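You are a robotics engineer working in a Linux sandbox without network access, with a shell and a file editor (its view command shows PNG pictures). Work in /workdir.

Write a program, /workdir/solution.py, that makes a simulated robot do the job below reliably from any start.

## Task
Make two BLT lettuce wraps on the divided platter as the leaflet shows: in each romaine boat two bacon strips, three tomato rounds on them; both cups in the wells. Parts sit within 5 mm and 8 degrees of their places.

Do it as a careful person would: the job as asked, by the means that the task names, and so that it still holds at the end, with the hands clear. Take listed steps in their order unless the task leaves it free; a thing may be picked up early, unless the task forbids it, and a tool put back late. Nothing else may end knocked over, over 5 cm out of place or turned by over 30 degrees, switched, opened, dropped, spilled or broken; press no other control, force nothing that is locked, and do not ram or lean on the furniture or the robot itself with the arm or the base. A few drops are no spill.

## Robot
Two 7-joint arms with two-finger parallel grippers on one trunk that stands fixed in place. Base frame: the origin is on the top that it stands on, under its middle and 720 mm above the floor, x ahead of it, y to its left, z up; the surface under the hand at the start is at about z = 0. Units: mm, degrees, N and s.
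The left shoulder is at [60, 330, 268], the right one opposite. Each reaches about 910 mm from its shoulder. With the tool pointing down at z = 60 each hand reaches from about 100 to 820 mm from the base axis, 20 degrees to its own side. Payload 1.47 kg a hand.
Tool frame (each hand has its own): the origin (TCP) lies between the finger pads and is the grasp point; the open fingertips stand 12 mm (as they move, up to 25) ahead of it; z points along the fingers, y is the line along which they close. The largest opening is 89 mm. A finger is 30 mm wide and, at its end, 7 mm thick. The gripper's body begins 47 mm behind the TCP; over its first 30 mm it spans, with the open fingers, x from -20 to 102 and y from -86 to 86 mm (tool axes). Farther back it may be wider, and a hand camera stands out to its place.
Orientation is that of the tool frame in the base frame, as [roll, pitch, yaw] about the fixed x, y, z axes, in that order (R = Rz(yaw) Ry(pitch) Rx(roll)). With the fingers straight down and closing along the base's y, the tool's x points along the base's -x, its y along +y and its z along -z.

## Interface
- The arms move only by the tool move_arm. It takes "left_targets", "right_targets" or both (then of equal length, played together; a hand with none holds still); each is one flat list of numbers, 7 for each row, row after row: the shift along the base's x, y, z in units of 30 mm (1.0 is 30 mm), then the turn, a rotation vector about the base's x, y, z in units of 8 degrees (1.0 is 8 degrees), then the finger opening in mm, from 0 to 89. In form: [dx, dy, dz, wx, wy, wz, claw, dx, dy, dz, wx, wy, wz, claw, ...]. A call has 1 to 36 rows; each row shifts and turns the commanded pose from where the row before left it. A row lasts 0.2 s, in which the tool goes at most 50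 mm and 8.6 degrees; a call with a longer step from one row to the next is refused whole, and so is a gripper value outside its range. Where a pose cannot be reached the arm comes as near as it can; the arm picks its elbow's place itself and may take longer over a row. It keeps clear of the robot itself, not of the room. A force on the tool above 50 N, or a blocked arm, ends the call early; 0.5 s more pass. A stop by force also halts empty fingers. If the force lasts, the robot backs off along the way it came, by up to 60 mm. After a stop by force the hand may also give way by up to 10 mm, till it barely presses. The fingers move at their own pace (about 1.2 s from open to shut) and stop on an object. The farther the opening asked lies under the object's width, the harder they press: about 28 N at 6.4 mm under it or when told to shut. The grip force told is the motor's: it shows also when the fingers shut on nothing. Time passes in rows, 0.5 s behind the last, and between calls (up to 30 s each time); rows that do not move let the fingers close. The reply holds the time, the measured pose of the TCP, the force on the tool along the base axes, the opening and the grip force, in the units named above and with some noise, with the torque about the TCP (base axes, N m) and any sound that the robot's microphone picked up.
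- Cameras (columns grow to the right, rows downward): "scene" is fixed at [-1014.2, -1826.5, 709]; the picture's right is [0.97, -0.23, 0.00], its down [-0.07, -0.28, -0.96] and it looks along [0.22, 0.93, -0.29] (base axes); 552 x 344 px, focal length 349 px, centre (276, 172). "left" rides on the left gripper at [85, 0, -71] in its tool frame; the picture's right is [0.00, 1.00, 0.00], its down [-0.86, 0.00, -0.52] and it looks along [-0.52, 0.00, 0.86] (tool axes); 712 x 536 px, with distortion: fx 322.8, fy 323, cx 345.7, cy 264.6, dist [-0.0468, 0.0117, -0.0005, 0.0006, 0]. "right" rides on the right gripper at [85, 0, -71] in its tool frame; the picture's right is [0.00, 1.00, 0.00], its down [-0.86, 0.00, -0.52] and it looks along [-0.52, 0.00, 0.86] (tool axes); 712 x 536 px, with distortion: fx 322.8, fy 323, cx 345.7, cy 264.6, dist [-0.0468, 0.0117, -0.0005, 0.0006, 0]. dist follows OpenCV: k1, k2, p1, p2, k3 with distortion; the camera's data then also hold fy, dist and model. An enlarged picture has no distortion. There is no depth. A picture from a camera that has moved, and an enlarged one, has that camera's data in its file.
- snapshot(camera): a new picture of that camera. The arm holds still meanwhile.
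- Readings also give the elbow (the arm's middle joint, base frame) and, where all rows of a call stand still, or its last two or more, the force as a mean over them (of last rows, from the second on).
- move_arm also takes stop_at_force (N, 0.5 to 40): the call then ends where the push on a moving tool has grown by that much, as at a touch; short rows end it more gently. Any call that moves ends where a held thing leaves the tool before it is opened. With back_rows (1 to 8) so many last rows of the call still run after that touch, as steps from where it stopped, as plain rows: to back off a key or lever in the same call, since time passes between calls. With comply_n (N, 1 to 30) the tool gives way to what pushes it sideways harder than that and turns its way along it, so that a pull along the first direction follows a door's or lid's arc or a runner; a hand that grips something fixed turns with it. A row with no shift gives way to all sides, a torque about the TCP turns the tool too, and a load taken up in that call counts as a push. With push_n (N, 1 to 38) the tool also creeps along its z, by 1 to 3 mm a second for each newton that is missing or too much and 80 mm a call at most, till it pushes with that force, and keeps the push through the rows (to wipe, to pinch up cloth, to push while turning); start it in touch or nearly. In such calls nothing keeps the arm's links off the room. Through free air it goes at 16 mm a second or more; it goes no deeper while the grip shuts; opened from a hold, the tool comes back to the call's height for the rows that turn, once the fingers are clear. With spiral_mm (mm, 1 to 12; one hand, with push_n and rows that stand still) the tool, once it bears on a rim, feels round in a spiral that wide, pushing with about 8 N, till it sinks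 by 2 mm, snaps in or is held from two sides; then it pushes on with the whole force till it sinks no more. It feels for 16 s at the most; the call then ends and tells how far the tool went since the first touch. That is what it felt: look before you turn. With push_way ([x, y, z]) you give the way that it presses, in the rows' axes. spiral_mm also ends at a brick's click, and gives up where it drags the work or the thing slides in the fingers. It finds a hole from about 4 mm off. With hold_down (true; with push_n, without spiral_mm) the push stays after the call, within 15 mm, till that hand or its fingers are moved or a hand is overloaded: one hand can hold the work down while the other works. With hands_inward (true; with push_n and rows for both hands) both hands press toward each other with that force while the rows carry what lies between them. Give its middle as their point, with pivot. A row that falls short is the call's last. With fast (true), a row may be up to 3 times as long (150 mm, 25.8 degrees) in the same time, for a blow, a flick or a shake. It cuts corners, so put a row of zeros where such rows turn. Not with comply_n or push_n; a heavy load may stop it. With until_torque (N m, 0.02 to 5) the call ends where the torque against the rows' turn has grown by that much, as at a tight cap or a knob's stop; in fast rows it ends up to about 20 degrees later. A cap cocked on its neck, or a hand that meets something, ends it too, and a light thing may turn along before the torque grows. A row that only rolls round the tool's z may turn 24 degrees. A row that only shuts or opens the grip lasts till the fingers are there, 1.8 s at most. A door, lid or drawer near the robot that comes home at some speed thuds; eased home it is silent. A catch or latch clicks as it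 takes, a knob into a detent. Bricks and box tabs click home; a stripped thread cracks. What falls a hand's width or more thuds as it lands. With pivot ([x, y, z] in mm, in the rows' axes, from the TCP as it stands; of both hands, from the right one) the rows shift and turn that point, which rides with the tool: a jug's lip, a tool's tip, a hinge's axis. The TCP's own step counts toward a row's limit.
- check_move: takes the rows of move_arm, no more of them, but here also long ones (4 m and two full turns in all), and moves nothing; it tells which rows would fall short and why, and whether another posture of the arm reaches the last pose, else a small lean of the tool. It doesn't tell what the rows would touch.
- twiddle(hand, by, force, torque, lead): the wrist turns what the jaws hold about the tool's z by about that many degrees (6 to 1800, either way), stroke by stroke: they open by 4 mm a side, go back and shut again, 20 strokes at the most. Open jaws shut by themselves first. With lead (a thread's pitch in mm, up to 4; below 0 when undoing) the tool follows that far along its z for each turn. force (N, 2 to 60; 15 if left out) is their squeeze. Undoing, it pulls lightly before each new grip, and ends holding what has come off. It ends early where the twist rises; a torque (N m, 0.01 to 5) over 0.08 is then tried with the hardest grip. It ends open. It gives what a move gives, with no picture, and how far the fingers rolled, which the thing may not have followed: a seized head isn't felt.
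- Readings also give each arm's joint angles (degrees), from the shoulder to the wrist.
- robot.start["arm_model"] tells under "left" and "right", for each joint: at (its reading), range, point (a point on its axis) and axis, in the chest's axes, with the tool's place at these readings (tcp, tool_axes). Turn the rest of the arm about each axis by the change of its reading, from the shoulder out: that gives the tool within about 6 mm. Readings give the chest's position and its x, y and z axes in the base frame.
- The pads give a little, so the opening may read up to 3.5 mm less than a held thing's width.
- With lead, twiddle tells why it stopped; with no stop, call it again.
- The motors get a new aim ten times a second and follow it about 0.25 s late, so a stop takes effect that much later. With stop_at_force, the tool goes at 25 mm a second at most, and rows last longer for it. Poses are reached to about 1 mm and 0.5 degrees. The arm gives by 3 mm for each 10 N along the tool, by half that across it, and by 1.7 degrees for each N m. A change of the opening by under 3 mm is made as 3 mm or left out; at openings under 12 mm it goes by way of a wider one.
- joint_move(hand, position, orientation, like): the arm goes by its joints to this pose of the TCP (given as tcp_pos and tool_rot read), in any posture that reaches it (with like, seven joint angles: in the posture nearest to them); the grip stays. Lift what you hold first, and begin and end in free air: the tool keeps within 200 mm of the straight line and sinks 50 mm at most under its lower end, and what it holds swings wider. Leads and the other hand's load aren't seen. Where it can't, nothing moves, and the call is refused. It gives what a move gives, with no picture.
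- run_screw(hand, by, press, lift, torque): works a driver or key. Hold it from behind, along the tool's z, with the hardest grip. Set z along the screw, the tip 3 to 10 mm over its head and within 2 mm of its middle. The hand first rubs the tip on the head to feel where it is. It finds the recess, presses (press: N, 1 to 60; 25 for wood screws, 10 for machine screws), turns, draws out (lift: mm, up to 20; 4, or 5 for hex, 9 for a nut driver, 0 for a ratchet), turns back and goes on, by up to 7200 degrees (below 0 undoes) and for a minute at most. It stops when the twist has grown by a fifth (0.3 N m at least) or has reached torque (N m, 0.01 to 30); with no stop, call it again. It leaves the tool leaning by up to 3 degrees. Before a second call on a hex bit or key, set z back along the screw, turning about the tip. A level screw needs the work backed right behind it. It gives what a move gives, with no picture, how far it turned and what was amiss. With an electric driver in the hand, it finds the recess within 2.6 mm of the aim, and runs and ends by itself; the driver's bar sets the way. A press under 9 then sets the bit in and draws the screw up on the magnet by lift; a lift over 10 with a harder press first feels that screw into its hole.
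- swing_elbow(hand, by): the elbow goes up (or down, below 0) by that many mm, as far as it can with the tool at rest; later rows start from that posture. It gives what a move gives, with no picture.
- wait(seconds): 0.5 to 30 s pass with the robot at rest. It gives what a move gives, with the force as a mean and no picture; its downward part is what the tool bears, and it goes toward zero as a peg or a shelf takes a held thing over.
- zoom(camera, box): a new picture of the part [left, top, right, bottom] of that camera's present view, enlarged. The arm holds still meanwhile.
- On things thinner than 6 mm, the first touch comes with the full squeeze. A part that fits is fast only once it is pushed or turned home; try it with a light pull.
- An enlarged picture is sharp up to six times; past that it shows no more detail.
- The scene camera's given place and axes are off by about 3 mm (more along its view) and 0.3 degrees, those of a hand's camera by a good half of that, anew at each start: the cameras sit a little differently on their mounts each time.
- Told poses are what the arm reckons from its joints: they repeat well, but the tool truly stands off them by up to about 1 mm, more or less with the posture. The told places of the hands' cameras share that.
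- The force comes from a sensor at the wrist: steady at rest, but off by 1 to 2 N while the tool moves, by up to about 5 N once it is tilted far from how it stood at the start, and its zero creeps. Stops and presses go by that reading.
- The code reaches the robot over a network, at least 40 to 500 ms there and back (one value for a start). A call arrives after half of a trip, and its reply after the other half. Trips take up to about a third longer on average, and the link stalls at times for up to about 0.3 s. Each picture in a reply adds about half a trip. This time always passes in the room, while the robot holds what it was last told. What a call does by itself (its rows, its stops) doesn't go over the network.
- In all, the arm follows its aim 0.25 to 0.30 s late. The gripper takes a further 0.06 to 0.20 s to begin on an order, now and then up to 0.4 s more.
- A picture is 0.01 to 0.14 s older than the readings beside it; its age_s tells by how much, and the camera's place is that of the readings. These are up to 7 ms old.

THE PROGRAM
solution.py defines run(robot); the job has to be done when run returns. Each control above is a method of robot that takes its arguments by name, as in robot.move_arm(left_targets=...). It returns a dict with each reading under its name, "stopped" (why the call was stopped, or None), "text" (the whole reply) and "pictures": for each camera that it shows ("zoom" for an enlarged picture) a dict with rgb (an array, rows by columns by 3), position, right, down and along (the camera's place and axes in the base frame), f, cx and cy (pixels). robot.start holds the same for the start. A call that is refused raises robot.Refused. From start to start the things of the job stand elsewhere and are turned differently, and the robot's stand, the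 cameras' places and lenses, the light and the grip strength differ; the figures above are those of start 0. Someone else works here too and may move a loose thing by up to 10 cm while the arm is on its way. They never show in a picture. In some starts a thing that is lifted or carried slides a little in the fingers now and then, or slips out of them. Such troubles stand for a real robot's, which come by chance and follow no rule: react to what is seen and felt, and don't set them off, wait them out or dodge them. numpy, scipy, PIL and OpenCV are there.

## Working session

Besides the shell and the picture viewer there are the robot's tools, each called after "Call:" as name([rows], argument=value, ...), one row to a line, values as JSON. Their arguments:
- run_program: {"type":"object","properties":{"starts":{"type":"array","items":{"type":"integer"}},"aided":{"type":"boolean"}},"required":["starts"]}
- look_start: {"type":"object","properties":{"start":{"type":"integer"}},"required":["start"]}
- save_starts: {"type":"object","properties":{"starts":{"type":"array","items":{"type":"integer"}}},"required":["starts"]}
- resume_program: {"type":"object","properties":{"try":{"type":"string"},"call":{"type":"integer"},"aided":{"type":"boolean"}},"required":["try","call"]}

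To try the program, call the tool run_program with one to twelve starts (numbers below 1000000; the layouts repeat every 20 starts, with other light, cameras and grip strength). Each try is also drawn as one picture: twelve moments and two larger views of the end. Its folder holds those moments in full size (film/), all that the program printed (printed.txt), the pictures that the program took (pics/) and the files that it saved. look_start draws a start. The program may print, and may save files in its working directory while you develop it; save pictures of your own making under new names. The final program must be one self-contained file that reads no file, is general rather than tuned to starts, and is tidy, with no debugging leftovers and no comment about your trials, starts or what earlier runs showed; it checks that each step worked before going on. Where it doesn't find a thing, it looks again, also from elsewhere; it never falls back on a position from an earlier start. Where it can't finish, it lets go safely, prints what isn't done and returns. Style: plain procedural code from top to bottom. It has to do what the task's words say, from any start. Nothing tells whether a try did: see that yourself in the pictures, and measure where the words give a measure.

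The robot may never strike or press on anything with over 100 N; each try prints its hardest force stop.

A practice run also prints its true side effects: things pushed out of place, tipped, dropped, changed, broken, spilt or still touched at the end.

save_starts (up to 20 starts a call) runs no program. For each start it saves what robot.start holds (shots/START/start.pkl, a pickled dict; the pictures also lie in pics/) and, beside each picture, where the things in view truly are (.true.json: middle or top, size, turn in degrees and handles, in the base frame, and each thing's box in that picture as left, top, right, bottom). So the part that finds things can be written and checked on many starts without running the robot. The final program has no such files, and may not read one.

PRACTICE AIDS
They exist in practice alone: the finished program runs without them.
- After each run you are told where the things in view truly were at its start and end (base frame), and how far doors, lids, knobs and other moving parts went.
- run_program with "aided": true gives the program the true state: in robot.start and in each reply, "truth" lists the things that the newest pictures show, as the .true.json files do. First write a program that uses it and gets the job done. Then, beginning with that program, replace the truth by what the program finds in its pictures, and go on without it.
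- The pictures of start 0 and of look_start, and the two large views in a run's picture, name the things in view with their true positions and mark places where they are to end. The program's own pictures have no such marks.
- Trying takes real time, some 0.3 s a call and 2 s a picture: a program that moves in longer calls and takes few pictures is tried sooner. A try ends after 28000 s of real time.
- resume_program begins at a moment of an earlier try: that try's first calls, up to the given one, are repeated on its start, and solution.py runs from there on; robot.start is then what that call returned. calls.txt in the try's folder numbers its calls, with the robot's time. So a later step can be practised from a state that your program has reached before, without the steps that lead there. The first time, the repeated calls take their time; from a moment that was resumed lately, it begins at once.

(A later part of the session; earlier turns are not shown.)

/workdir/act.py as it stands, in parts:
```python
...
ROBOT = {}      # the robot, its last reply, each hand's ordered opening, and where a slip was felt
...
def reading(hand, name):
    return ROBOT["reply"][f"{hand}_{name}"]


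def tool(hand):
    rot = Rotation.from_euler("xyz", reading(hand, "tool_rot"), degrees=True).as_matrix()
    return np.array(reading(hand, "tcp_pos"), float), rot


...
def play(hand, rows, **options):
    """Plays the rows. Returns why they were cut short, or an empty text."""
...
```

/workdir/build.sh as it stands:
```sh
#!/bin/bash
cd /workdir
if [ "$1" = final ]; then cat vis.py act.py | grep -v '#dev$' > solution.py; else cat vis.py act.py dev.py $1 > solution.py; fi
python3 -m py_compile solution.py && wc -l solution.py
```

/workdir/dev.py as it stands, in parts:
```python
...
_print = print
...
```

```bash
cd /workdir; for r in runs/02[5-9]_* runs/030_*; do if [ -f $r/log.txt ]; then echo -n "$(basename $r) "; grep -E "grip bacon" $r/log.txt | sed -E 's/.*grip bacon //' | tr '\n' '|' | cut -c1-200; echo; fi; done; ls runs | grep -E "^02[0-2]"
```

```text
025_start100 26.00 26.70 1.70|26.00 26.70 2.10|26.00 26.70 1.80|26.00 26.70 2.10|

025_start102 26.00 26.90 2.60|26.00 26.90 2.80|26.00 26.90 2.10|26.00 26.90 2.30|

025_start104 26.00 26.90 1.60|26.00 26.90 1.20|26.00 26.90 2.70|26.00 26.90 1.20|

025_start105 26.00 26.80 2.10|26.00 26.80 1.70|26.00 26.80 1.60|26.00 26.80 0.60|

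025_start111 26.00 26.80 2.50|26.00 26.80 1.10|26.00 26.80 3.20|26.00 26.80 2.20|

025_start114 26.00 26.60 2.20|26.00 26.60 2.40|26.00 26.60 1.90|26.00 26.60 1.60|

025_start115 26.00 26.90 2.10|26.00 26.90 2.50|26.00 26.90 1.90|26.00 26.90 1.00|

025_start117 26.00 26.70 1.00|26.00 26.70 2.40|26.00 26.70 2.70|26.00 26.70 2.30|

026_start121 26.00 26.80 0.70|26.00 26.80 1.80|26.00 26.80 2.10|26.00 26.80 2.20|

026_start123 26.00 26.80 1.60|26.00 26.80 1.00|26.00 26.80 2.40|26.00 26.80 1.70|

026_start127 26.00 26.60 1.70|26.00 26.60 1.90|26.00 26.60 2.10|26.00 26.60 1.10|

026_start128 26.00 26.70 2.90|26.00 26.70 1.10|26.00 26.70 1.50|26.00 26.70 3.10|

026_start129 26.00 26.80 2.10|26.00 26.80 3.10|

026_start130 26.00 26.90 2.20|26.00 26.90 1.20|26.00 26.90 2.40|26.00 26.90 1.50|

026_start133 26.00 26.80 1.90|26.00 26.80 1.60|26.00 26.80 1.50|26.00 26.80 2.50|

026_start134 26.00 26.90 1.60|26.00 26.90 1.40|26.00 26.90 2.70|26.00 26.90 1.50|

026_start136 26.00 26.90 1.80|26.00 26.90 1.50|26.00 26.90 2.00|26.00 26.90 2.60|

026_start137 26.00 26.80 1.50|26.00 26.80 2.80|26.00 26.80 0.90|26.00 26.80 2.20|

026_start138 26.00 26.90 1.10|26.00 26.90 1.70|26.00 26.90 1.60|26.00 26.90 1.00|

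026_start139 26.00 26.80 2.10|26.00 26.80 2.30|26.00 26.80 2.50|26.00 26.80 2.70|

027_start200 26.00 26.90 1.90|26.00 26.90 3.20|26.00 26.90 2.20|26.00 26.90 1.60|

027_start203 26.00 26.80 1.90|26.00 26.80 2.30|26.00 26.80 2.40|26.00 26.80 2.40|

027_start205 26.00 26.80 1.40|26.00 26.80 2.10|26.00 26.80 2.10|26.00 26.80 1.60|

027_start206 26.00 26.70 1.60|26.00 26.70 2.20|26.00 26.70 2.50|26.00 26.70 1.40|

027_start209 26.00 26.90 2.70|26.00 26.90 1.20|26.00 26.90 1.30|26.00 26.90 2.40|

027_start210 26.00 26.90 0.90|26.00 26.90 2.20|26.00 26.90 2.10|26.00 26.90 2.10|

027_start214 
027_start215 26.00 26.70 1.50|26.00 26.70 1.90|26.00 26.70 2.00|26.00 26.00 0.00|26.00 26.00 0.00|26.00 26.00 0.00|26.00 25.70 0.00|26.00 25.70 0.00|26.00 25.70 0.00|25.75 26.00 0.00|25.75 26.00 0.00|25.75 26.00 0

027_start216 26.00 26.90 1.50|26.00 26.90 2.30|26.00 26.90 1.00|26.00 26.90 1.80|

027_start219 26.00 26.90 2.70|26.00 26.90 1.20|26.00 26.90 2.60|26.00 26.90 1.20|

030_start201 26.00 26.90 1.80|26.00 26.90 1.20|26.00 26.90 1.20|26.00 26.90 2.50|

030_start202 26.00 26.90 2.20|26.00 26.90 1.60|26.00 26.90 3.00|26.00 26.90 2.30|

030_start207 26.00 26.90 1.50|26.00 26.90 1.60|26.00 26.90 1.50|26.00 26.90 2.20|

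030_start208 26.00 26.80 2.30|26.00 26.80 2.40|26.00 26.80 2.20|26.00 26.80 2.60|

030_start211 26.00 26.90 2.00|26.00 26.50 0.00|26.00 26.50 0.20|25.10 25.20 0.00|25.10 25.20 0.10|24.20 24.40 0.10|24.20 24.40 0.00|23.30 23.50 0.70|26.00 26.90 2.00|26.00 26.90 1.40|

030_start214 26.00 26.60 1.90|26.00 26.60 1.70|26.00 26.60 2.20|26.00 26.60 1.10|

030_start215 26.00 26.70 2.60|26.00 26.70 1.00|26.00 26.70 1.40|26.00 26.70 1.80|

030_start219 26.00 26.90 2.50|26.00 26.90 2.30|26.00 26.90 1.60|26.00 26.90 2.90|

020_start26
020_start27
020_start32
020_start46
020_start52
021_start52
022_start52
```

```bash
cd /workdir
cat > exg.py <<'E'

def run(robot):
    ROBOT.update(robot=robot, reply=robot.start, left=89, right=30, slip=None)
    hand = 'right'
    _print('start', reading(hand, 'gripper_width'), reading(hand, 'force'), tool(hand)[0])
    def stroke(a, n=4):
        t0 = ROBOT['reply']['t']
        ROBOT[hand] = a
        s = play(hand, [[0, 0, 0, 0, 0, 0, a]] * n)
        return '%.1f>%.1f/%.1f/z%.1f/%.1fs%s' % (a, reading(hand, 'gripper_width'), reading(hand, 'finger_force'), reading(hand, 'force')[2], ROBOT['reply']['t'] - t0, ' STOP' if s else '')
    _print(stroke(FIRST))
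    for a in (26.8, 26.6, 26.5, 26.4, 26.2, 26.0):
        out = []
        for k in range(4):
            stroke(a + 4, 2)
            out.append(stroke(a))
        _print(' '.join(out))
FIRST = 26.0
E
./build.sh exg.py
```

```text
1200 solution.py
```

Call:
resume_program(try="030_start211", call=114, aided=true)

```text
start 211: the program ran to its end; ended at 288 s after 49 calls; force stops 0; side effects: blt bacon2 broken; picture: runs/031_start211/film.png
truly, at the start (base frame, mm): romaine boat middle [320.0, 414.0, 20.0], turned -96.0 degrees; crisp bacon strip middle [377.0, -295.0, 18.0], turned 0.0 degrees; crisp bacon strip middle [439.0, -295.0, 18.0], turned 0.0 degrees; roma tomato round middle [307.0, -239.0, 12.0], turned 76.0 degrees; roma tomato round middle [288.0, -302.0, 12.0], turned -95.0 degrees; roma tomato round middle [288.0, -405.0, 12.0], turned -92.0 degrees; romaine boat middle [352.0, 235.0, 21.0], turned -88.0 degrees; crisp bacon strip middle [377.0, -435.0, 18.0], turned 0.0 degrees; crisp bacon strip middle [439.0, -435.0, 18.0], turned 0.0 degrees; roma tomato round middle [317.0, -473.0, 12.0], turned -90.0 degrees; roma tomato round middle [214.0, -299.0, 11.0], turned -16.0 degrees; roma tomato round middle [206.0, -411.0, 9.0], turned -1.0 degrees; pickle cup middle [221.0, 166.0, 25.0], turned -88.0 degrees; green prep board middle [319.0, 262.0, 4.0], turned -88.0 degrees; divided platter middle [335.0, -50.0, 7.0], turned -90.0 degrees; lettuce wrap leaflet middle [606.0, 42.0, 133.0], turned -87.0 degrees
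truly, at the end (base frame, mm): romaine boat middle [335.0, 47.0, 19.0], turned -93.0 degrees; roma tomato round middle [307.0, -239.0, 12.0], turned 76.0 degrees; roma tomato round middle [288.0, -302.0, 12.0], turned -95.0 degrees; roma tomato round middle [288.0, -405.0, 12.0], turned -92.0 degrees; romaine boat middle [336.0, -147.0, 19.0], turned -90.0 degrees; crisp bacon strip middle [378.0, -435.0, 18.0], turned 0.0 degrees; crisp bacon strip middle [439.0, -435.0, 18.0], turned 0.0 degrees; roma tomato round middle [317.0, -473.0, 12.0], turned -90.0 degrees; roma tomato round middle [214.0, -299.0, 11.0], turned -16.0 degrees; roma tomato round middle [205.0, -411.0, 9.0], turned -1.0 degrees; special sauce cup middle [216.0, 291.0, 25.0], turned -88.0 degrees; pickle cup middle [221.0, 166.0, 25.0], turned -88.0 degrees; bacon rack board middle [345.0, -365.0, 8.0], turned -90.0 degrees; green prep board middle [319.0, 262.0, 4.0], turned -88.0 degrees; folded t-shirt middle [314.0, -788.0, 10.0], turned -91.0 degrees; folded t-shirt middle [311.0, -792.0, 31.0], turned -89.0 degrees
start 30.4 [-0.3, 0.0, -0.1] [ 377.9 -435.4   41.3]
26.0>32.8/1.3/z-0.3/2.0s STOP
26.8>26.5/0.0/z-0.4/1.7s 26.8>26.5/0.1/z-0.2/1.7s 26.8>26.5/0.1/z-0.2/1.6s 26.8>26.5/0.1/z-0.3/1.6s
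26.6>26.5/0.1/z-0.3/1.7s 26.6>26.5/0.0/z-0.1/1.7s 26.6>26.5/0.0/z-0.3/1.7s 26.6>26.5/0.1/z0.0/1.6s
26.5>26.5/0.4/z-0.1/1.6s 26.5>26.9/0.2/z-0.2/1.7s 26.5>26.9/0.0/z-0.2/1.9s 26.5>26.9/0.1/z-0.2/1.9s
26.4>26.9/0.1/z-0.2/2.0s 26.4>26.9/0.1/z-0.3/1.8s 26.4>26.9/0.0/z-0.2/1.9s 26.4>26.9/0.0/z-0.2/1.8s
26.2>25.6/0.1/z-0.1/1.7s 26.2>25.6/0.0/z-0.2/1.7s 26.2>25.6/0.0/z-0.1/1.6s 26.2>25.6/0.0/z-0.2/1.6s
26.0>25.6/0.0/z-0.1/1.7s 26.0>25.6/0.0/z-0.2/1.7s 26.0>25.6/0.0/z-0.2/1.6s 26.0>25.6/0.0/z-0.2/1.7s
```

```bash
cd /workdir; cat > exg.py <<'E'

def run(robot):
    ROBOT.update(robot=robot, reply=robot.start, left=89, right=30, slip=None)
    hand = 'right'
    _print('start', reading(hand, 'gripper_width'), reading(hand, 'force'), tool(hand)[0])
    def stroke(a, n=4):
        t0 = ROBOT['reply']['t']
        ROBOT[hand] = a
        w0 = reading(hand, 'gripper_width')
        s = play(hand, [[0, 0, 0, 0, 0, 0, a]] * n)
        return '%.1f>%.1f/%.1f%s' % (w0, reading(hand, 'gripper_width'), reading(hand, 'finger_force'), ' STOP' if s else '')
    _print(FIRST, stroke(FIRST))
    for a in (26.7, 26.6, 26.5, 26.4, 26.3, 26.2, 26.1, 26.0, 25.9, 25.8, 25.7, 25.6):
        out = []
        for d in (3.3, 3.6, 4, 4.4, 5, 6):
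            stroke(a + d, 2)
            out.append(stroke(a))
            if 'STOP' in out[-1]:
                _print(a, ' '.join(out)); return
        _print(a, ' '.join(out))
FIRST = 26.3
E
./build.sh exg.py; grep -E "grip bacon|ground" runs/027_start215/log.txt | sed -n 7,9p; grep -E " (2[6-9][0-9]|3[0-2][0-9])\.[0-9] s" runs/027_start215/calls.txt | grep -B5 -A1 wait | head -12
```

```text
1203 solution.py
 310.7 #46 ground 16.2 False
 317.3 #46 grip bacon 26.00 26.00 0.00
 319.1 #46 grip bacon 26.00 26.00 0.00
167 305.6 s snapshot
168 307.1 s move_arm
169 310.7 s move_arm
170 312.3 s move_arm
171 314.4 s move_arm
172 317.3 s wait
173 319.1 s move_arm
```

Call:
resume_program(try="030_start211", call=114, aided=true)

```text
start 211: the program ran to its end; ended at 284 s after 47 calls; force stops 0; side effects: none; picture: runs/032_start211/film.png
truly, at the start (base frame, mm): romaine boat middle [320.0, 414.0, 20.0], turned -96.0 degrees; crisp bacon strip middle [377.0, -295.0, 18.0], turned 0.0 degrees; crisp bacon strip middle [439.0, -295.0, 18.0], turned 0.0 degrees; roma tomato round middle [307.0, -239.0, 12.0], turned 76.0 degrees; roma tomato round middle [288.0, -302.0, 12.0], turned -95.0 degrees; roma tomato round middle [288.0, -405.0, 12.0], turned -92.0 degrees; romaine boat middle [352.0, 235.0, 21.0], turned -88.0 degrees; crisp bacon strip middle [377.0, -435.0, 18.0], turned 0.0 degrees; crisp bacon strip middle [439.0, -435.0, 18.0], turned 0.0 degrees; roma tomato round middle [317.0, -473.0, 12.0], turned -90.0 degrees; roma tomato round middle [214.0, -299.0, 11.0], turned -16.0 degrees; roma tomato round middle [206.0, -411.0, 9.0], turned -1.0 degrees; pickle cup middle [221.0, 166.0, 25.0], turned -88.0 degrees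; green prep board middle [319.0, 262.0, 4.0], turned -88.0 degrees; divided platter middle [335.0, -50.0, 7.0], turned -90.0 degrees; lettuce wrap leaflet middle [606.0, 42.0, 133.0], turned -87.0 degrees
truly, at the end (base frame, mm): romaine boat middle [335.0, 47.0, 19.0], turned -93.0 degrees; roma tomato round middle [307.0, -239.0, 12.0], turned 76.0 degrees; roma tomato round middle [288.0, -302.0, 12.0], turned -95.0 degrees; roma tomato round middle [288.0, -405.0, 12.0], turned -92.0 degrees; romaine boat middle [336.0, -147.0, 19.0], turned -90.0 degrees; crisp bacon strip middle [378.0, -435.0, 18.0], turned 0.0 degrees; crisp bacon strip middle [439.0, -435.0, 18.0], turned 0.0 degrees; roma tomato round middle [317.0, -473.0, 12.0], turned -90.0 degrees; roma tomato round middle [213.0, -299.0, 11.0], turned -15.0 degrees; roma tomato round middle [204.0, -411.0, 9.0], turned -1.0 degrees; special sauce cup middle [216.0, 291.0, 25.0], turned -88.0 degrees; pickle cup middle [221.0, 166.0, 25.0], turned -88.0 degrees; bacon rack board middle [345.0, -365.0, 8.0], turned -90.0 degrees; green prep board middle [319.0, 262.0, 4.0], turned -88.0 degrees; folded t-shirt middle [314.0, -788.0, 10.0], turned -91.0 degrees; folded t-shirt middle [311.0, -792.0, 31.0], turned -89.0 degrees
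start 30.4 [-0.3, 0.0, -0.1] [ 377.9 -435.4   41.3]
26.3 30.4>26.9/1.3
26.7 30.0>26.9/0.2 30.0>26.9/0.1 30.9>26.9/0.1 30.9>26.9/0.1 31.9>26.9/0.1 33.2>26.9/0.0
26.6 30.0>27.3/0.0 30.0>26.9/1.2 30.9>26.9/0.8 30.9>26.9/0.2 31.9>26.9/0.0 32.8>26.9/0.1
26.5 30.0>26.9/1.1 29.6>26.9/0.0 30.9>26.9/0.0 30.9>26.9/1.6 31.5>26.9/0.9 32.8>26.9/0.1
26.4 30.0>26.9/1.7 29.6>26.9/0.4 30.0>26.9/1.3 30.9>26.9/0.2 30.9>35.7/0.0 STOP
```

```bash
cd /workdir
cat > exg.py <<'E'

def run(robot):
    import collections
    r = robot.move_arm(left_targets=[0,0,0,0,0,0,30.5]*3, right_targets=[0,0,0,0,0,0,30.5]*3)
    hist = collections.Counter(); errs = []
    for k in range(160):
        a = 26.3 if k % 2 == 0 else 30.5
        t0 = r['t']
        r = robot.move_arm(left_targets=[0,0,0,0,0,0,a], right_targets=[0,0,0,0,0,0,a])
        w = [r['left_gripper_width'], r['right_gripper_width']]; dt = r['t'] - t0
        hist[round(dt, 1)] += 1
        errs.append([w[0] - a, w[1] - a])
        if max(abs(w[0] - a), abs(w[1] - a)) > 1.2:
            seq = [w]
            for _ in range(3):
                r = robot.wait(seconds=0.5); seq.append([r['left_gripper_width'], r['right_gripper_width']])
            _print(k, a, round(dt, 2), seq)
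    _print(sorted(hist.items()))
    e = np.round(np.array(errs), 1)
    _print('close', sorted(collections.Counter(e[0::2].ravel().tolist()).items()))
    _print('open', sorted(collections.Counter(e[1::2].ravel().tolist()).items()))
E
./build.sh exg.py
```

```text
1203 solution.py
```

Call:
run_program(starts=[211,215], aided=true)

```text
start 211: the program ran to its end; ended at 232 s after 161 calls; force stops 0; side effects: none; picture: runs/033_start211/film.png
truly, at the start (base frame, mm): romaine boat middle [320.0, 414.0, 20.0], turned -96.0 degrees; crisp bacon strip middle [377.0, -295.0, 18.0], turned 0.0 degrees; crisp bacon strip middle [439.0, -295.0, 18.0], turned 0.0 degrees; roma tomato round middle [307.0, -239.0, 12.0], turned 76.0 degrees; roma tomato round middle [288.0, -302.0, 12.0], turned -95.0 degrees; roma tomato round middle [288.0, -405.0, 12.0], turned -92.0 degrees; romaine boat middle [352.0, 235.0, 21.0], turned -88.0 degrees; crisp bacon strip middle [377.0, -435.0, 18.0], turned 0.0 degrees; crisp bacon strip middle [439.0, -435.0, 18.0], turned 0.0 degrees; roma tomato round middle [317.0, -473.0, 12.0], turned -90.0 degrees; roma tomato round middle [214.0, -299.0, 11.0], turned -16.0 degrees; roma tomato round middle [206.0, -411.0, 9.0], turned -1.0 degrees; pickle cup middle [221.0, 166.0, 25.0], turned -88.0 degrees; green prep board middle [319.0, 262.0, 4.0], turned -88.0 degrees; divided platter middle [335.0, -50.0, 7.0], turned -90.0 degrees; lettuce wrap leaflet middle [606.0, 42.0, 133.0], turned -87.0 degrees
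truly, at the end (base frame, mm): romaine boat middle [320.0, 414.0, 20.0], turned -96.0 degrees; crisp bacon strip middle [377.0, -295.0, 18.0], turned 0.0 degrees; crisp bacon strip middle [439.0, -295.0, 18.0], turned 0.0 degrees; roma tomato round middle [307.0, -239.0, 12.0], turned 76.0 degrees; roma tomato round middle [288.0, -302.0, 12.0], turned -95.0 degrees; roma tomato round middle [288.0, -405.0, 12.0], turned -92.0 degrees; romaine boat middle [352.0, 235.0, 21.0], turned -88.0 degrees; crisp bacon strip middle [377.0, -435.0, 18.0], turned 0.0 degrees; crisp bacon strip middle [439.0, -435.0, 18.0], turned 0.0 degrees; roma tomato round middle [317.0, -473.0, 12.0], turned -90.0 degrees; roma tomato round middle [214.0, -299.0, 11.0], turned -16.0 degrees; roma tomato round middle [206.0, -411.0, 9.0], turned -1.0 degrees; pickle cup middle [221.0, 166.0, 25.0], turned -88.0 degrees; green prep board middle [319.0, 262.0, 4.0], turned -88.0 degrees; divided platter middle [335.0, -50.0, 7.0], turned -90.0 degrees; lettuce wrap leaflet middle [606.0, 42.0, 133.0], turned -87.0 degrees
[(1.1, 1), (1.2, 25), (1.3, 46), (1.4, 6), (1.5, 15), (1.6, 57), (1.7, 10)]
close [(0.2, 69), (0.6, 91)]
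open [(-0.1, 56), (0.4, 104)]

start 215: the program ran to its end; ended at 227 s after 161 calls; force stops 0; side effects: none; picture: runs/033_start215/film.png
truly, at the start (base frame, mm): romaine boat middle [382.0, 459.0, 21.0], turned -90.0 degrees; crisp bacon strip middle [373.0, -195.0, 18.0], turned -2.0 degrees; crisp bacon strip middle [435.0, -197.0, 18.0], turned -2.0 degrees; roma tomato round middle [238.0, -361.0, 12.0], turned 150.0 degrees; roma tomato round middle [230.0, -133.0, 12.0], turned -4.0 degrees; roma tomato round middle [309.0, -299.0, 12.0], turned -92.0 degrees; romaine boat middle [382.0, 337.0, 21.0], turned -90.0 degrees; crisp bacon strip middle [368.0, -335.0, 18.0], turned -2.0 degrees; crisp bacon strip middle [430.0, -337.0, 18.0], turned -2.0 degrees; roma tomato round middle [307.0, -371.0, 12.0], turned -92.0 degrees; roma tomato round middle [246.0, -188.0, 12.0], turned -92.0 degrees; roma tomato round middle [203.0, -281.0, 10.0], turned 136.0 degrees; green prep board middle [350.0, 365.0, 4.0], turned -90.0 degrees; lettuce wrap leaflet middle [605.0, 50.0, 133.0], turned -90.0 degrees; divided platter middle [335.0, 50.0, 7.0], turned -90.0 degrees; bacon rack board middle [339.0, -264.0, 8.0], turned -92.0 degrees
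truly, at the end (base frame, mm): romaine boat middle [382.0, 459.0, 21.0], turned -90.0 degrees; crisp bacon strip middle [373.0, -195.0, 18.0], turned -2.0 degrees; crisp bacon strip middle [435.0, -197.0, 18.0], turned -2.0 degrees; roma tomato round middle [238.0, -361.0, 12.0], turned 150.0 degrees; roma tomato round middle [230.0, -133.0, 12.0], turned -4.0 degrees; roma tomato round middle [309.0, -299.0, 12.0], turned -92.0 degrees; romaine boat middle [382.0, 337.0, 21.0], turned -90.0 degrees; crisp bacon strip middle [368.0, -335.0, 18.0], turned -2.0 degrees; crisp bacon strip middle [430.0, -337.0, 18.0], turned -2.0 degrees; roma tomato round middle [307.0, -371.0, 12.0], turned -92.0 degrees; roma tomato round middle [246.0, -188.0, 12.0], turned -92.0 degrees; roma tomato round middle [203.0, -281.0, 10.0], turned 136.0 degrees; green prep board middle [350.0, 365.0, 4.0], turned -90.0 degrees; lettuce wrap leaflet middle [605.0, 50.0, 133.0], turned -90.0 degrees; divided platter middle [335.0, 50.0, 7.0], turned -90.0 degrees; bacon rack board middle [339.0, -264.0, 8.0], turned -92.0 degrees
[(1.3, 26), (1.4, 123), (1.5, 4), (1.6, 3), (1.8, 2), (1.9, 2)]
close [(-0.6, 33), (-0.3, 47), (0.1, 80)]
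open [(-0.1, 68), (0.2, 92)]
```

```bash
cd /workdir
cat > exg.py <<'E'

def run(robot):
    def st(r): return '%.2f:%.1f/%.1f%s' % (r['t'] - t0, r['right_gripper_width'], r['right_finger_force'], ' STOP' if r['stopped'] else '')
    t0 = robot.start['t']
    r = robot.move_arm(right_targets=[0, 0, 0.003, 0, 0, 0, 26.0])
    out = [st(r)]
    _print(r['text'][:600])
    for k in range(6):
        r = robot.wait(seconds=0.5); out.append(st(r))
    _print(' '.join(out))
E
./build.sh exg.py
```

```text
1192 solution.py
```

Call:
resume_program(try="030_start211", call=114)

```text
start 211: the program ran to its end; ended at 219 s after 7 calls; force stops 0; side effects: blt bacon2 is still touched; picture: runs/034_start211/film.png
truly, at the start (base frame, mm): romaine boat middle [320.0, 414.0, 20.0], turned -96.0 degrees; crisp bacon strip middle [377.0, -295.0, 18.0], turned 0.0 degrees; crisp bacon strip middle [439.0, -295.0, 18.0], turned 0.0 degrees; roma tomato round middle [307.0, -239.0, 12.0], turned 76.0 degrees; roma tomato round middle [288.0, -302.0, 12.0], turned -95.0 degrees; roma tomato round middle [288.0, -405.0, 12.0], turned -92.0 degrees; romaine boat middle [352.0, 235.0, 21.0], turned -88.0 degrees; crisp bacon strip middle [377.0, -435.0, 18.0], turned 0.0 degrees; crisp bacon strip middle [439.0, -435.0, 18.0], turned 0.0 degrees; roma tomato round middle [317.0, -473.0, 12.0], turned -90.0 degrees; roma tomato round middle [214.0, -299.0, 11.0], turned -16.0 degrees; roma tomato round middle [206.0, -411.0, 9.0], turned -1.0 degrees; pickle cup middle [221.0, 166.0, 25.0], turned -88.0 degrees; green prep board middle [319.0, 262.0, 4.0], turned -88.0 degrees; divided platter middle [335.0, -50.0, 7.0], turned -90.0 degrees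; lettuce wrap leaflet middle [606.0, 42.0, 133.0], turned -87.0 degrees
truly, at the end (base frame, mm): romaine boat middle [335.0, 47.0, 19.0], turned -93.0 degrees; roma tomato round middle [307.0, -239.0, 12.0], turned 76.0 degrees; roma tomato round middle [288.0, -302.0, 12.0], turned -95.0 degrees; roma tomato round middle [288.0, -405.0, 12.0], turned -92.0 degrees; romaine boat middle [336.0, -147.0, 19.0], turned -90.0 degrees; crisp bacon strip middle [378.0, -435.0, 18.0], turned 0.0 degrees; crisp bacon strip middle [439.0, -435.0, 18.0], turned 0.0 degrees; roma tomato round middle [317.0, -473.0, 12.0], turned -90.0 degrees; roma tomato round middle [214.0, -299.0, 11.0], turned -16.0 degrees; roma tomato round middle [206.0, -411.0, 9.0], turned -1.0 degrees; special sauce cup middle [216.0, 291.0, 25.0], turned -88.0 degrees; pickle cup middle [221.0, 166.0, 25.0], turned -88.0 degrees; bacon rack board middle [345.0, -365.0, 8.0], turned -90.0 degrees; green prep board middle [319.0, 262.0, 4.0], turned -88.0 degrees; folded t-shirt middle [314.0, -788.0, 10.0], turned -91.0 degrees; folded t-shirt middle [311.0, -792.0, 31.0], turned -89.0 degrees
t: 210.3
left_tcp_pos: [300.5, 480.0, 259.6]
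left_tool_rot: [179.9, -0.1, 0.2]
left_force: [0.4, 0.0, -0.1]
left_ft_torque: [0.03, 0.06, -0.01]
left_gripper_width: 88.8
left_finger_force: 0.0
left_joint angles: [38.0, -65.5, -45.5, 141.5, -40.6, 94.1, 11.9]
left_elbow: [-115.1, 513.9, 422.9]
right_tcp_pos: [377.9, -435.5, 41.3]
right_tool_rot: [-180.0, 0.1, -90.0]
right_force: [-0.2, -0.1, -0.2]
right_ft_torque: [0.0, -0.03, 0.0]
right_gripper_width: 26.9
right_finger_force: 0.8
right_joint angles: [-33.1, -2.4, 15.0, 156.6, 1.7, 25.9, 70.4]
right_elbow: [98.9, -339.0, 562.9]
right joints allo
1.20:26.9/0.8 2.50:26.9/1.3 3.90:26.9/1.0 5.40:26.9/1.2 6.80:26.9/1.1 8.10:26.9/1.5 9.50:26.9/0.9
```

```bash
cd /workdir; cat > exg.py <<'E'

def run(robot):
    def st(r): return '%.2f:%.1f/%.1f%s' % (r['t'] - t0, r['right_gripper_width'], r['right_finger_force'], ' STOP' if r['stopped'] else '')
    t0 = robot.start['t']
    r = robot.move_arm(right_targets=[0, 0, 0, 0, 0, 0, 26.0])
    out = [st(r)]
    _print(r['stopped'])
    for k in range(3):
        r = robot.wait(seconds=0.5); out.append(st(r))
    _print(' '.join(out))
E
./build.sh exg.py
```

```text
1192 solution.py
```

Call:
resume_program(try="030_start211", call=114)

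```text
start 211: the program ran to its end; ended at 215 s after 4 calls; force stops 0; side effects: blt bacon2 is still touched; picture: runs/035_start211/film.png
truly, at the start (base frame, mm): romaine boat middle [320.0, 414.0, 20.0], turned -96.0 degrees; crisp bacon strip middle [377.0, -295.0, 18.0], turned 0.0 degrees; crisp bacon strip middle [439.0, -295.0, 18.0], turned 0.0 degrees; roma tomato round middle [307.0, -239.0, 12.0], turned 76.0 degrees; roma tomato round middle [288.0, -302.0, 12.0], turned -95.0 degrees; roma tomato round middle [288.0, -405.0, 12.0], turned -92.0 degrees; romaine boat middle [352.0, 235.0, 21.0], turned -88.0 degrees; crisp bacon strip middle [377.0, -435.0, 18.0], turned 0.0 degrees; crisp bacon strip middle [439.0, -435.0, 18.0], turned 0.0 degrees; roma tomato round middle [317.0, -473.0, 12.0], turned -90.0 degrees; roma tomato round middle [214.0, -299.0, 11.0], turned -16.0 degrees; roma tomato round middle [206.0, -411.0, 9.0], turned -1.0 degrees; pickle cup middle [221.0, 166.0, 25.0], turned -88.0 degrees; green prep board middle [319.0, 262.0, 4.0], turned -88.0 degrees; divided platter middle [335.0, -50.0, 7.0], turned -90.0 degrees; lettuce wrap leaflet middle [606.0, 42.0, 133.0], turned -87.0 degrees
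truly, at the end (base frame, mm): romaine boat middle [335.0, 47.0, 19.0], turned -93.0 degrees; roma tomato round middle [307.0, -239.0, 12.0], turned 76.0 degrees; roma tomato round middle [288.0, -302.0, 12.0], turned -95.0 degrees; roma tomato round middle [288.0, -405.0, 12.0], turned -92.0 degrees; romaine boat middle [336.0, -147.0, 19.0], turned -90.0 degrees; crisp bacon strip middle [378.0, -435.0, 18.0], turned 0.0 degrees; crisp bacon strip middle [439.0, -435.0, 18.0], turned 0.0 degrees; roma tomato round middle [317.0, -473.0, 12.0], turned -90.0 degrees; roma tomato round middle [214.0, -299.0, 11.0], turned -16.0 degrees; roma tomato round middle [206.0, -411.0, 9.0], turned -1.0 degrees; special sauce cup middle [216.0, 291.0, 25.0], turned -88.0 degrees; pickle cup middle [221.0, 166.0, 25.0], turned -88.0 degrees; bacon rack board middle [345.0, -365.0, 8.0], turned -90.0 degrees; green prep board middle [319.0, 262.0, 4.0], turned -88.0 degrees; folded t-shirt middle [314.0, -788.0, 10.0], turned -91.0 degrees; folded t-shirt middle [311.0, -792.0, 31.0], turned -89.0 degrees
None
1.20:26.9/1.4 2.50:26.9/1.5 3.90:26.9/1.0 5.30:26.9/1.3
```

```bash
cd /workdir; cat > exg.py <<'E'

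def run(robot):
    def go(a, n):
        r = robot.move_arm(right_targets=[0, 0, 0, 0, 0, 0, a] * n)
        return r
    def st(r): return '%.1f/%.1f%s' % (r['right_gripper_width'], r['right_finger_force'], ' STOP' if r['stopped'] else '')
    for n in (1, 4):
        for a, pre in ((26.0, 36), (25.5, 36), (25.2, 36)):
            out = []
            for k in range(14):
                go(pre + 0.1 * k, 1)
                r = go(a, n)
                s = st(r)
                if n == 1:
                    r = robot.move_arm(right_targets=[0, 0, 0.003 * (-1) ** k, 0, 0, 0, a] * 4)
                    s += ',' + st(r)
                out.append(s)
                if 'STOP' in s:
                    _print(n, a, ' '.join(out)); return
            _print(n, a, ' '.join(out))
E
./build.sh exg.py
```

```text
1202 solution.py
```

Call:
resume_program(try="030_start211", call=114)

```text
start 211: the program ran to its end; ended at 546 s after 210 calls; force stops 0; side effects: blt bacon2 is still touched; picture: runs/036_start211/film.png
truly, at the start (base frame, mm): romaine boat middle [320.0, 414.0, 20.0], turned -96.0 degrees; crisp bacon strip middle [377.0, -295.0, 18.0], turned 0.0 degrees; crisp bacon strip middle [439.0, -295.0, 18.0], turned 0.0 degrees; roma tomato round middle [307.0, -239.0, 12.0], turned 76.0 degrees; roma tomato round middle [288.0, -302.0, 12.0], turned -95.0 degrees; roma tomato round middle [288.0, -405.0, 12.0], turned -92.0 degrees; romaine boat middle [352.0, 235.0, 21.0], turned -88.0 degrees; crisp bacon strip middle [377.0, -435.0, 18.0], turned 0.0 degrees; crisp bacon strip middle [439.0, -435.0, 18.0], turned 0.0 degrees; roma tomato round middle [317.0, -473.0, 12.0], turned -90.0 degrees; roma tomato round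 middle [214.0, -299.0, 11.0], turned -16.0 degrees; roma tomato round middle [206.0, -411.0, 9.0], turned -1.0 degrees; pickle cup middle [221.0, 166.0, 25.0], turned -88.0 degrees; green prep board middle [319.0, 262.0, 4.0], turned -88.0 degrees; divided platter middle [335.0, -50.0, 7.0], turned -90.0 degrees; lettuce wrap leaflet middle [606.0, 42.0, 133.0], turned -87.0 degrees
truly, at the end (base frame, mm): romaine boat middle [335.0, 47.0, 19.0], turned -93.0 degrees; roma tomato round middle [307.0, -239.0, 12.0], turned 76.0 degrees; roma tomato round middle [288.0, -302.0, 12.0], turned -95.0 degrees; roma tomato round middle [288.0, -405.0, 12.0], turned -92.0 degrees; romaine boat middle [336.0, -147.0, 19.0], turned -90.0 degrees; crisp bacon strip middle [378.0, -435.0, 18.0], turned 0.0 degrees; crisp bacon strip middle [439.0, -435.0, 18.0], turned 0.0 degrees; roma tomato round middle [317.0, -473.0, 12.0], turned -90.0 degrees; roma tomato round middle [212.0, -299.0, 10.0], turned -15.0 degrees; roma tomato round middle [203.0, -411.0, 9.0], turned -1.0 degrees; special sauce cup middle [216.0, 291.0, 25.0], turned -88.0 degrees; pickle cup middle [221.0, 166.0, 25.0], turned -88.0 degrees; bacon rack board middle [345.0, -365.0, 8.0], turned -90.0 degrees; green prep board middle [319.0, 262.0, 4.0], turned -88.0 degrees; folded t-shirt middle [314.0, -788.0, 10.0], turned -91.0 degrees; folded t-shirt middle [311.0, -792.0, 31.0], turned -89.0 degrees
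1 26.0 26.9/1.6,26.9/1.0 26.9/1.7,26.9/2.2 26.9/2.3,26.9/1.5 26.9/2.2,26.9/1.8 26.9/2.3,26.9/2.2 26.9/2.2,26.9/2.6 26.9/2.4,26.9/2.2 26.9/2.2,26.9/2.2 26.9/2.5,26.9/1.9 26.9/2.3,26.9/2.7 26.9/2.6,26.9/2.5 26.9/1.8,26.9/2.5 26.9/1.8,26.9/2.5 26.9/2.2,26.9/2.4
1 25.5 26.9/2.1,26.9/2.1 26.9/2.3,26.9/1.9 26.9/2.0,26.9/2.3 26.9/2.7,26.9/1.9 26.9/2.4,26.9/2.5 26.9/1.8,26.9/2.3 26.9/2.3,26.9/2.2 26.9/1.8,26.9/2.3 26.9/2.2,26.9/2.6 26.9/2.2,26.9/2.1 26.9/2.4,26.9/2.7 26.9/2.4,26.9/2.0 26.9/2.0,26.9/2.3 26.9/2.7,26.9/2.4
1 25.2 26.9/3.0,26.9/2.9 26.9/1.8,26.9/2.6 26.5/3.5,26.5/4.6 26.9/2.3,26.9/3.0 26.9/2.1,26.9/2.4 26.5/4.3,26.5/3.9 26.9/2.8,26.9/2.5 26.9/2.4,26.9/3.1 26.9/2.8,26.9/2.8 26.9/2.1,26.9/2.1 26.9/2.4,26.9/2.7 26.9/2.2,26.9/2.3 26.5/4.1,26.5/4.2 26.9/2.3,26.9/2.7
4 26.0 26.9/2.0 26.9/2.6 26.9/1.8 26.9/2.3 26.9/2.3 26.9/2.0 26.9/2.2 26.9/2.2 26.9/2.1 26.9/2.2 26.9/2.3 26.9/2.3 26.9/2.8 26.9/2.2
4 25.5 26.9/2.1 26.9/2.0 26.9/2.0 26.9/2.7 26.9/2.4 26.9/2.2 26.9/1.8 26.9/2.3 26.9/1.8 26.9/2.6 26.9/2.1 26.9/2.1 26.9/2.4 26.9/2.4
4 25.2 26.9/2.8 26.9/2.8 26.5/4.6 26.9/2.6 26.9/2.6 26.5/4.8 26.9/1.9 26.9/1.8 26.5/4.0 26.9/2.3 26.9/2.7 26.5/3.9 26.9/2.9 26.9/2.5
```

```bash
cd /workdir; cat > exg.py <<'E'

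def run(robot):
    import collections
    def go(a, n):
        return robot.move_arm(right_targets=[0, 0, 0, 0, 0, 0, a] * n)
    def st(r): return '%.1f/%.1f%s' % (r['right_gripper_width'], r['right_finger_force'], ' STOP' if r['stopped'] else '')
    r = go(30, 1)
    hist = collections.Counter(); fs = []
    for k in range(260):
        r = go(30 + 0.1 * (k % 7), 2)
        t0 = r['t']
        r = go(26.0, 1)
        hist[round(r['t'] - t0, 1)] += 1
        s = st(r); w = r['right_gripper_width']
        fs.append(r['right_finger_force'])
        if r['stopped'] or abs(w - 26.8) > 0.4:
            r = robot.wait(seconds=0.5)
            _print(k, s, st(r))
    _print(sorted(hist.items()), np.percentile(fs, [0, 2, 10, 50, 90, 100]))
E
./build.sh exg.py
```

```text
1201 solution.py
```

Call:
resume_program(try="030_start211", call=114)

```text
start 211: the program ran to its end; ended at 1168 s after 707 calls; force stops 0; side effects: blt bacon2 broken; blt fillings is still touched; picture: runs/037_start211/film.png
truly, at the start (base frame, mm): romaine boat middle [320.0, 414.0, 20.0], turned -96.0 degrees; crisp bacon strip middle [377.0, -295.0, 18.0], turned 0.0 degrees; crisp bacon strip middle [439.0, -295.0, 18.0], turned 0.0 degrees; roma tomato round middle [307.0, -239.0, 12.0], turned 76.0 degrees; roma tomato round middle [288.0, -302.0, 12.0], turned -95.0 degrees; roma tomato round middle [288.0, -405.0, 12.0], turned -92.0 degrees; romaine boat middle [352.0, 235.0, 21.0], turned -88.0 degrees; crisp bacon strip middle [377.0, -435.0, 18.0], turned 0.0 degrees; crisp bacon strip middle [439.0, -435.0, 18.0], turned 0.0 degrees; roma tomato round middle [317.0, -473.0, 12.0], turned -90.0 degrees; roma tomato round middle [214.0, -299.0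, 11.0], turned -16.0 degrees; roma tomato round middle [206.0, -411.0, 9.0], turned -1.0 degrees; pickle cup middle [221.0, 166.0, 25.0], turned -88.0 degrees; green prep board middle [319.0, 262.0, 4.0], turned -88.0 degrees; divided platter middle [335.0, -50.0, 7.0], turned -90.0 degrees; lettuce wrap leaflet middle [606.0, 42.0, 133.0], turned -87.0 degrees
truly, at the end (base frame, mm): romaine boat middle [335.0, 47.0, 19.0], turned -93.0 degrees; roma tomato round middle [307.0, -239.0, 12.0], turned 76.0 degrees; roma tomato round middle [288.0, -302.0, 12.0], turned -95.0 degrees; roma tomato round middle [288.0, -405.0, 12.0], turned -92.0 degrees; romaine boat middle [336.0, -147.0, 19.0], turned -90.0 degrees; crisp bacon strip middle [378.0, -435.0, 18.0], turned 0.0 degrees; crisp bacon strip middle [439.0, -435.0, 18.0], turned 0.0 degrees; roma tomato round middle [317.0, -473.0, 12.0], turned -90.0 degrees; roma tomato round middle [197.0, -298.0, 4.0], turned -13.0 degrees; roma tomato round middle [197.0, -411.0, 4.0], turned -1.0 degrees; special sauce cup middle [216.0, 291.0, 25.0], turned -88.0 degrees; pickle cup middle [221.0, 166.0, 25.0], turned -88.0 degrees; bacon rack board middle [345.0, -365.0, 8.0], turned -90.0 degrees; green prep board middle [319.0, 262.0, 4.0], turned -88.0 degrees; folded t-shirt middle [314.0, -788.0, 10.0], turned -91.0 degrees; folded t-shirt middle [311.0, -792.0, 31.0], turned -89.0 degrees
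.0/0.1 26.0/0.2
136 26.0/0.0 26.0/0.0
137 26.0/0.0 26.0/0.2
138 26.0/0.2 26.0/0.0
139 26.0/0.0 26.0/0.0
140 26.0/0.0 26.0/0.0
141 26.0/0.1 26.0/0.2
142 26.0/0.1 26.0/0.0
143 26.0/0.1 26.0/0.0
144 26.0/0.1 26.0/0.2
145 26.0/0.1 26.0/0.1
146 26.0/0.0 26.0/0.0
147 26.0/0.0 26.0/0.1
148 26.0/0.1 26.0/0.0
149 26.0/0.0 26.0/0.1
150 26.0/0.1 26.0/0.1
151 26.0/0.1 26.0/0.0
152 26.0/0.1 26.0/0.1
153 26.0/0.0 26.0/0.2
154 26.0/0.0 26.0/0.1
155 26.0/0.0 26.0/0.1
156 26.0/0.0 26.0/0.0
157 26.0/0.1 26.0/0.1
158 26.0/0.0 26.0/0.0
159 26.0/0.0 26.0/0.0
160 26.0/0.2 26.0/0.0
161 26.0/0.1 26.0/0.0
162 26.0/0.1 26.0/0.1
163 26.0/0.1 26.0/0.0
164 26.0/0.1 26.0/0.0
165 26.0/0.1 26.0/0.0
166 26.0/0.0 26.0/0.0
167 26.0/0.0 26.0/0.0
168 26.0/0.0 26.0/0.1
169 26.0/0.0 26.0/0.0
170 26.0/0.1 26.0/0.2
171 26.0/0.1 26.0/0.1
172 26.0/0.0 26.0/0.0
173 26.0/0.1 26.0/0.1
174 26.0/0.0 26.0/0.0
175 26.0/0.0 26.0/0.1
176 26.0/0.2 26.0/0.0
177 26.0/0.0 26.0/0.0
178 26.0/0.0 26.0/0.1
179 26.0/0.0 26.0/0.0
180 26.0/0.0 26.0/0.1
181 26.0/0.0 26.0/0.2
182 26.0/0.1 26.0/0.0
183 26.0/0.2 26.0/0.0
184 26.0/0.0 26.0/0.0
185 26.0/0.1 26.0/0.2
186 26.0/0.0 26.0/0.1
187 26.0/0.1 26.0/0.0
188 26.0/0.1 26.0/0.0
189 26.0/0.0 26.0/0.1
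190 26.0/0.0 26.0/0.0
191 26.0/0.2 26.0/0.0
192 26.0/0.1 26.0/0.0
193 26.0/0.1 26.0/0.0
194 26.0/0.0 26.0/0.1
195 26.0/0.1 26.0/0.0
196 26.0/0.1 26.0/0.1
197 26.0/0.1 26.0/0.0
198 26.0/0.0 26.0/0.1
199 26.0/0.0 26.0/0.1
200 26.0/0.1 26.0/0.1
201 26.0/0.0 26.0/0.0
202 26.0/0.0 26.0/0.1
203 26.0/0.0 26.0/0.0
204 26.0/0.0 26.0/0.1
205 26.0/0.1 26.0/0.1
206 26.0/0.0 26.0/0.1
207 26.0/0.3 26.0/0.0
208 26.0/0.0 26.0/0.1
209 26.0/0.0 26.0/0.0
210 26.0/0.1 26.0/0.1
211 26.0/0.1 26.0/0.1
212 26.0/0.0 26.0/0.0
213 26.0/0.1 26.0/0.0
214 26.0/0.1 26.0/0.1
215 26.0/0.0 26.0/0.0
216 26.0/0.1 26.0/0.0
217 26.0/0.1 26.0/0.1
218 26.0/0.0 26.0/0.0
219 26.0/0.1 26.0/0.0
220 26.0/0.1 26.0/0.1
232 26.0/0.0 26.0/0.1
233 26.0/0.1 26.0/0.1
234 26.0/0.1 26.0/0.1
235 26.0/0.0 26.0/0.1
236 26.0/0.2 26.0/0.1
237 26.0/0.0 26.0/0.0
238 26.0/0.0 26.0/0.0
239 26.0/0.1 26.0/0.1
240 26.0/0.0 26.0/0.0
248 26.0/0.0 26.0/0.0
249 26.0/0.0 26.0/0.0
250 26.0/0.1 26.0/0.0
251 26.0/0.0 26.0/0.0
252 26.0/0.1 26.0/0.0
253 26.0/0.1 26.0/0.0
254 26.0/0.1 26.0/0.0
255 26.0/0.0 26.0/0.1
256 26.0/0.1 26.0/0.1
257 26.0/0.0 26.0/0.1
258 26.0/0.0 26.0/0.1
259 26.0/0.2 26.0/0.0
[(1.0, 1), (1.1, 3), (1.2, 64), (1.3, 146), (1.4, 16), (1.5, 10), (1.6, 7), (1.7, 3), (1.8, 1), (1.9, 5), (2.0, 2), (2.1, 2)] [0.  0.  0.  0.1 1.8 2.7]
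```

```bash
cd /workdir; head -8 runs/037_start211/printed.txt; n=$(head -1 runs/037_start211/printed.txt | cut -d' ' -f1); sed -n "$((114+2*n-3)),$((114+2*n+8))p" runs/037_start211/calls.txt
```

```text
31 26.0/0.1 STOP 26.0/0.0
32 26.0/0.1 26.0/0.0
33 26.0/0.0 26.0/0.0
34 26.0/0.1 26.0/0.1
35 26.0/0.0 26.0/0.1
36 26.0/0.6 26.0/0.4
37 26.0/0.3 26.0/0.2
38 26.0/0.1 26.0/0.1
173 287.5 s move_arm
174 288.8 s move_arm
175 290.4 s move_arm
176 291.7 s move_arm
177 293.2 s move_arm
178 294.5 s move_arm
179 296.6 s move_arm
180 297.9 s wait
181 299.5 s move_arm
182 300.8 s move_arm
183 302.1 s wait
184 303.6 s move_arm
```

```bash
cd /workdir
cat > exg.py <<'E'

def run(robot):
    def go(a, n, sign):
        row = [0, 0, 0.003 * sign, 0, 0, 0, a]
        return robot.move_arm(left_targets=row * n, right_targets=row * n)
    go(30, 10, 0)
    for d in (3.1, 3.6, 4.5, 10):
        go(26 + d, 3, 0); go(26 + d + 4, 3, 0); go(26 + d, 3, 0)
        bad = []
        for k in range(100):
            a = 26 if k % 2 == 0 else 26 + d
            r = go(a, 4, (-1) ** k)
            e = [round(r[h + '_gripper_width'] - a, 1) for h in ('left', 'right')]
            if max(map(abs, e)) > 1.1:
                bad.append(('c' if k % 2 == 0 else 'o', *e))
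                robot.wait(seconds=3)
        _print(d, len(bad), bad[:8])
E
./build.sh exg.py
```

```text
1199 solution.py
```

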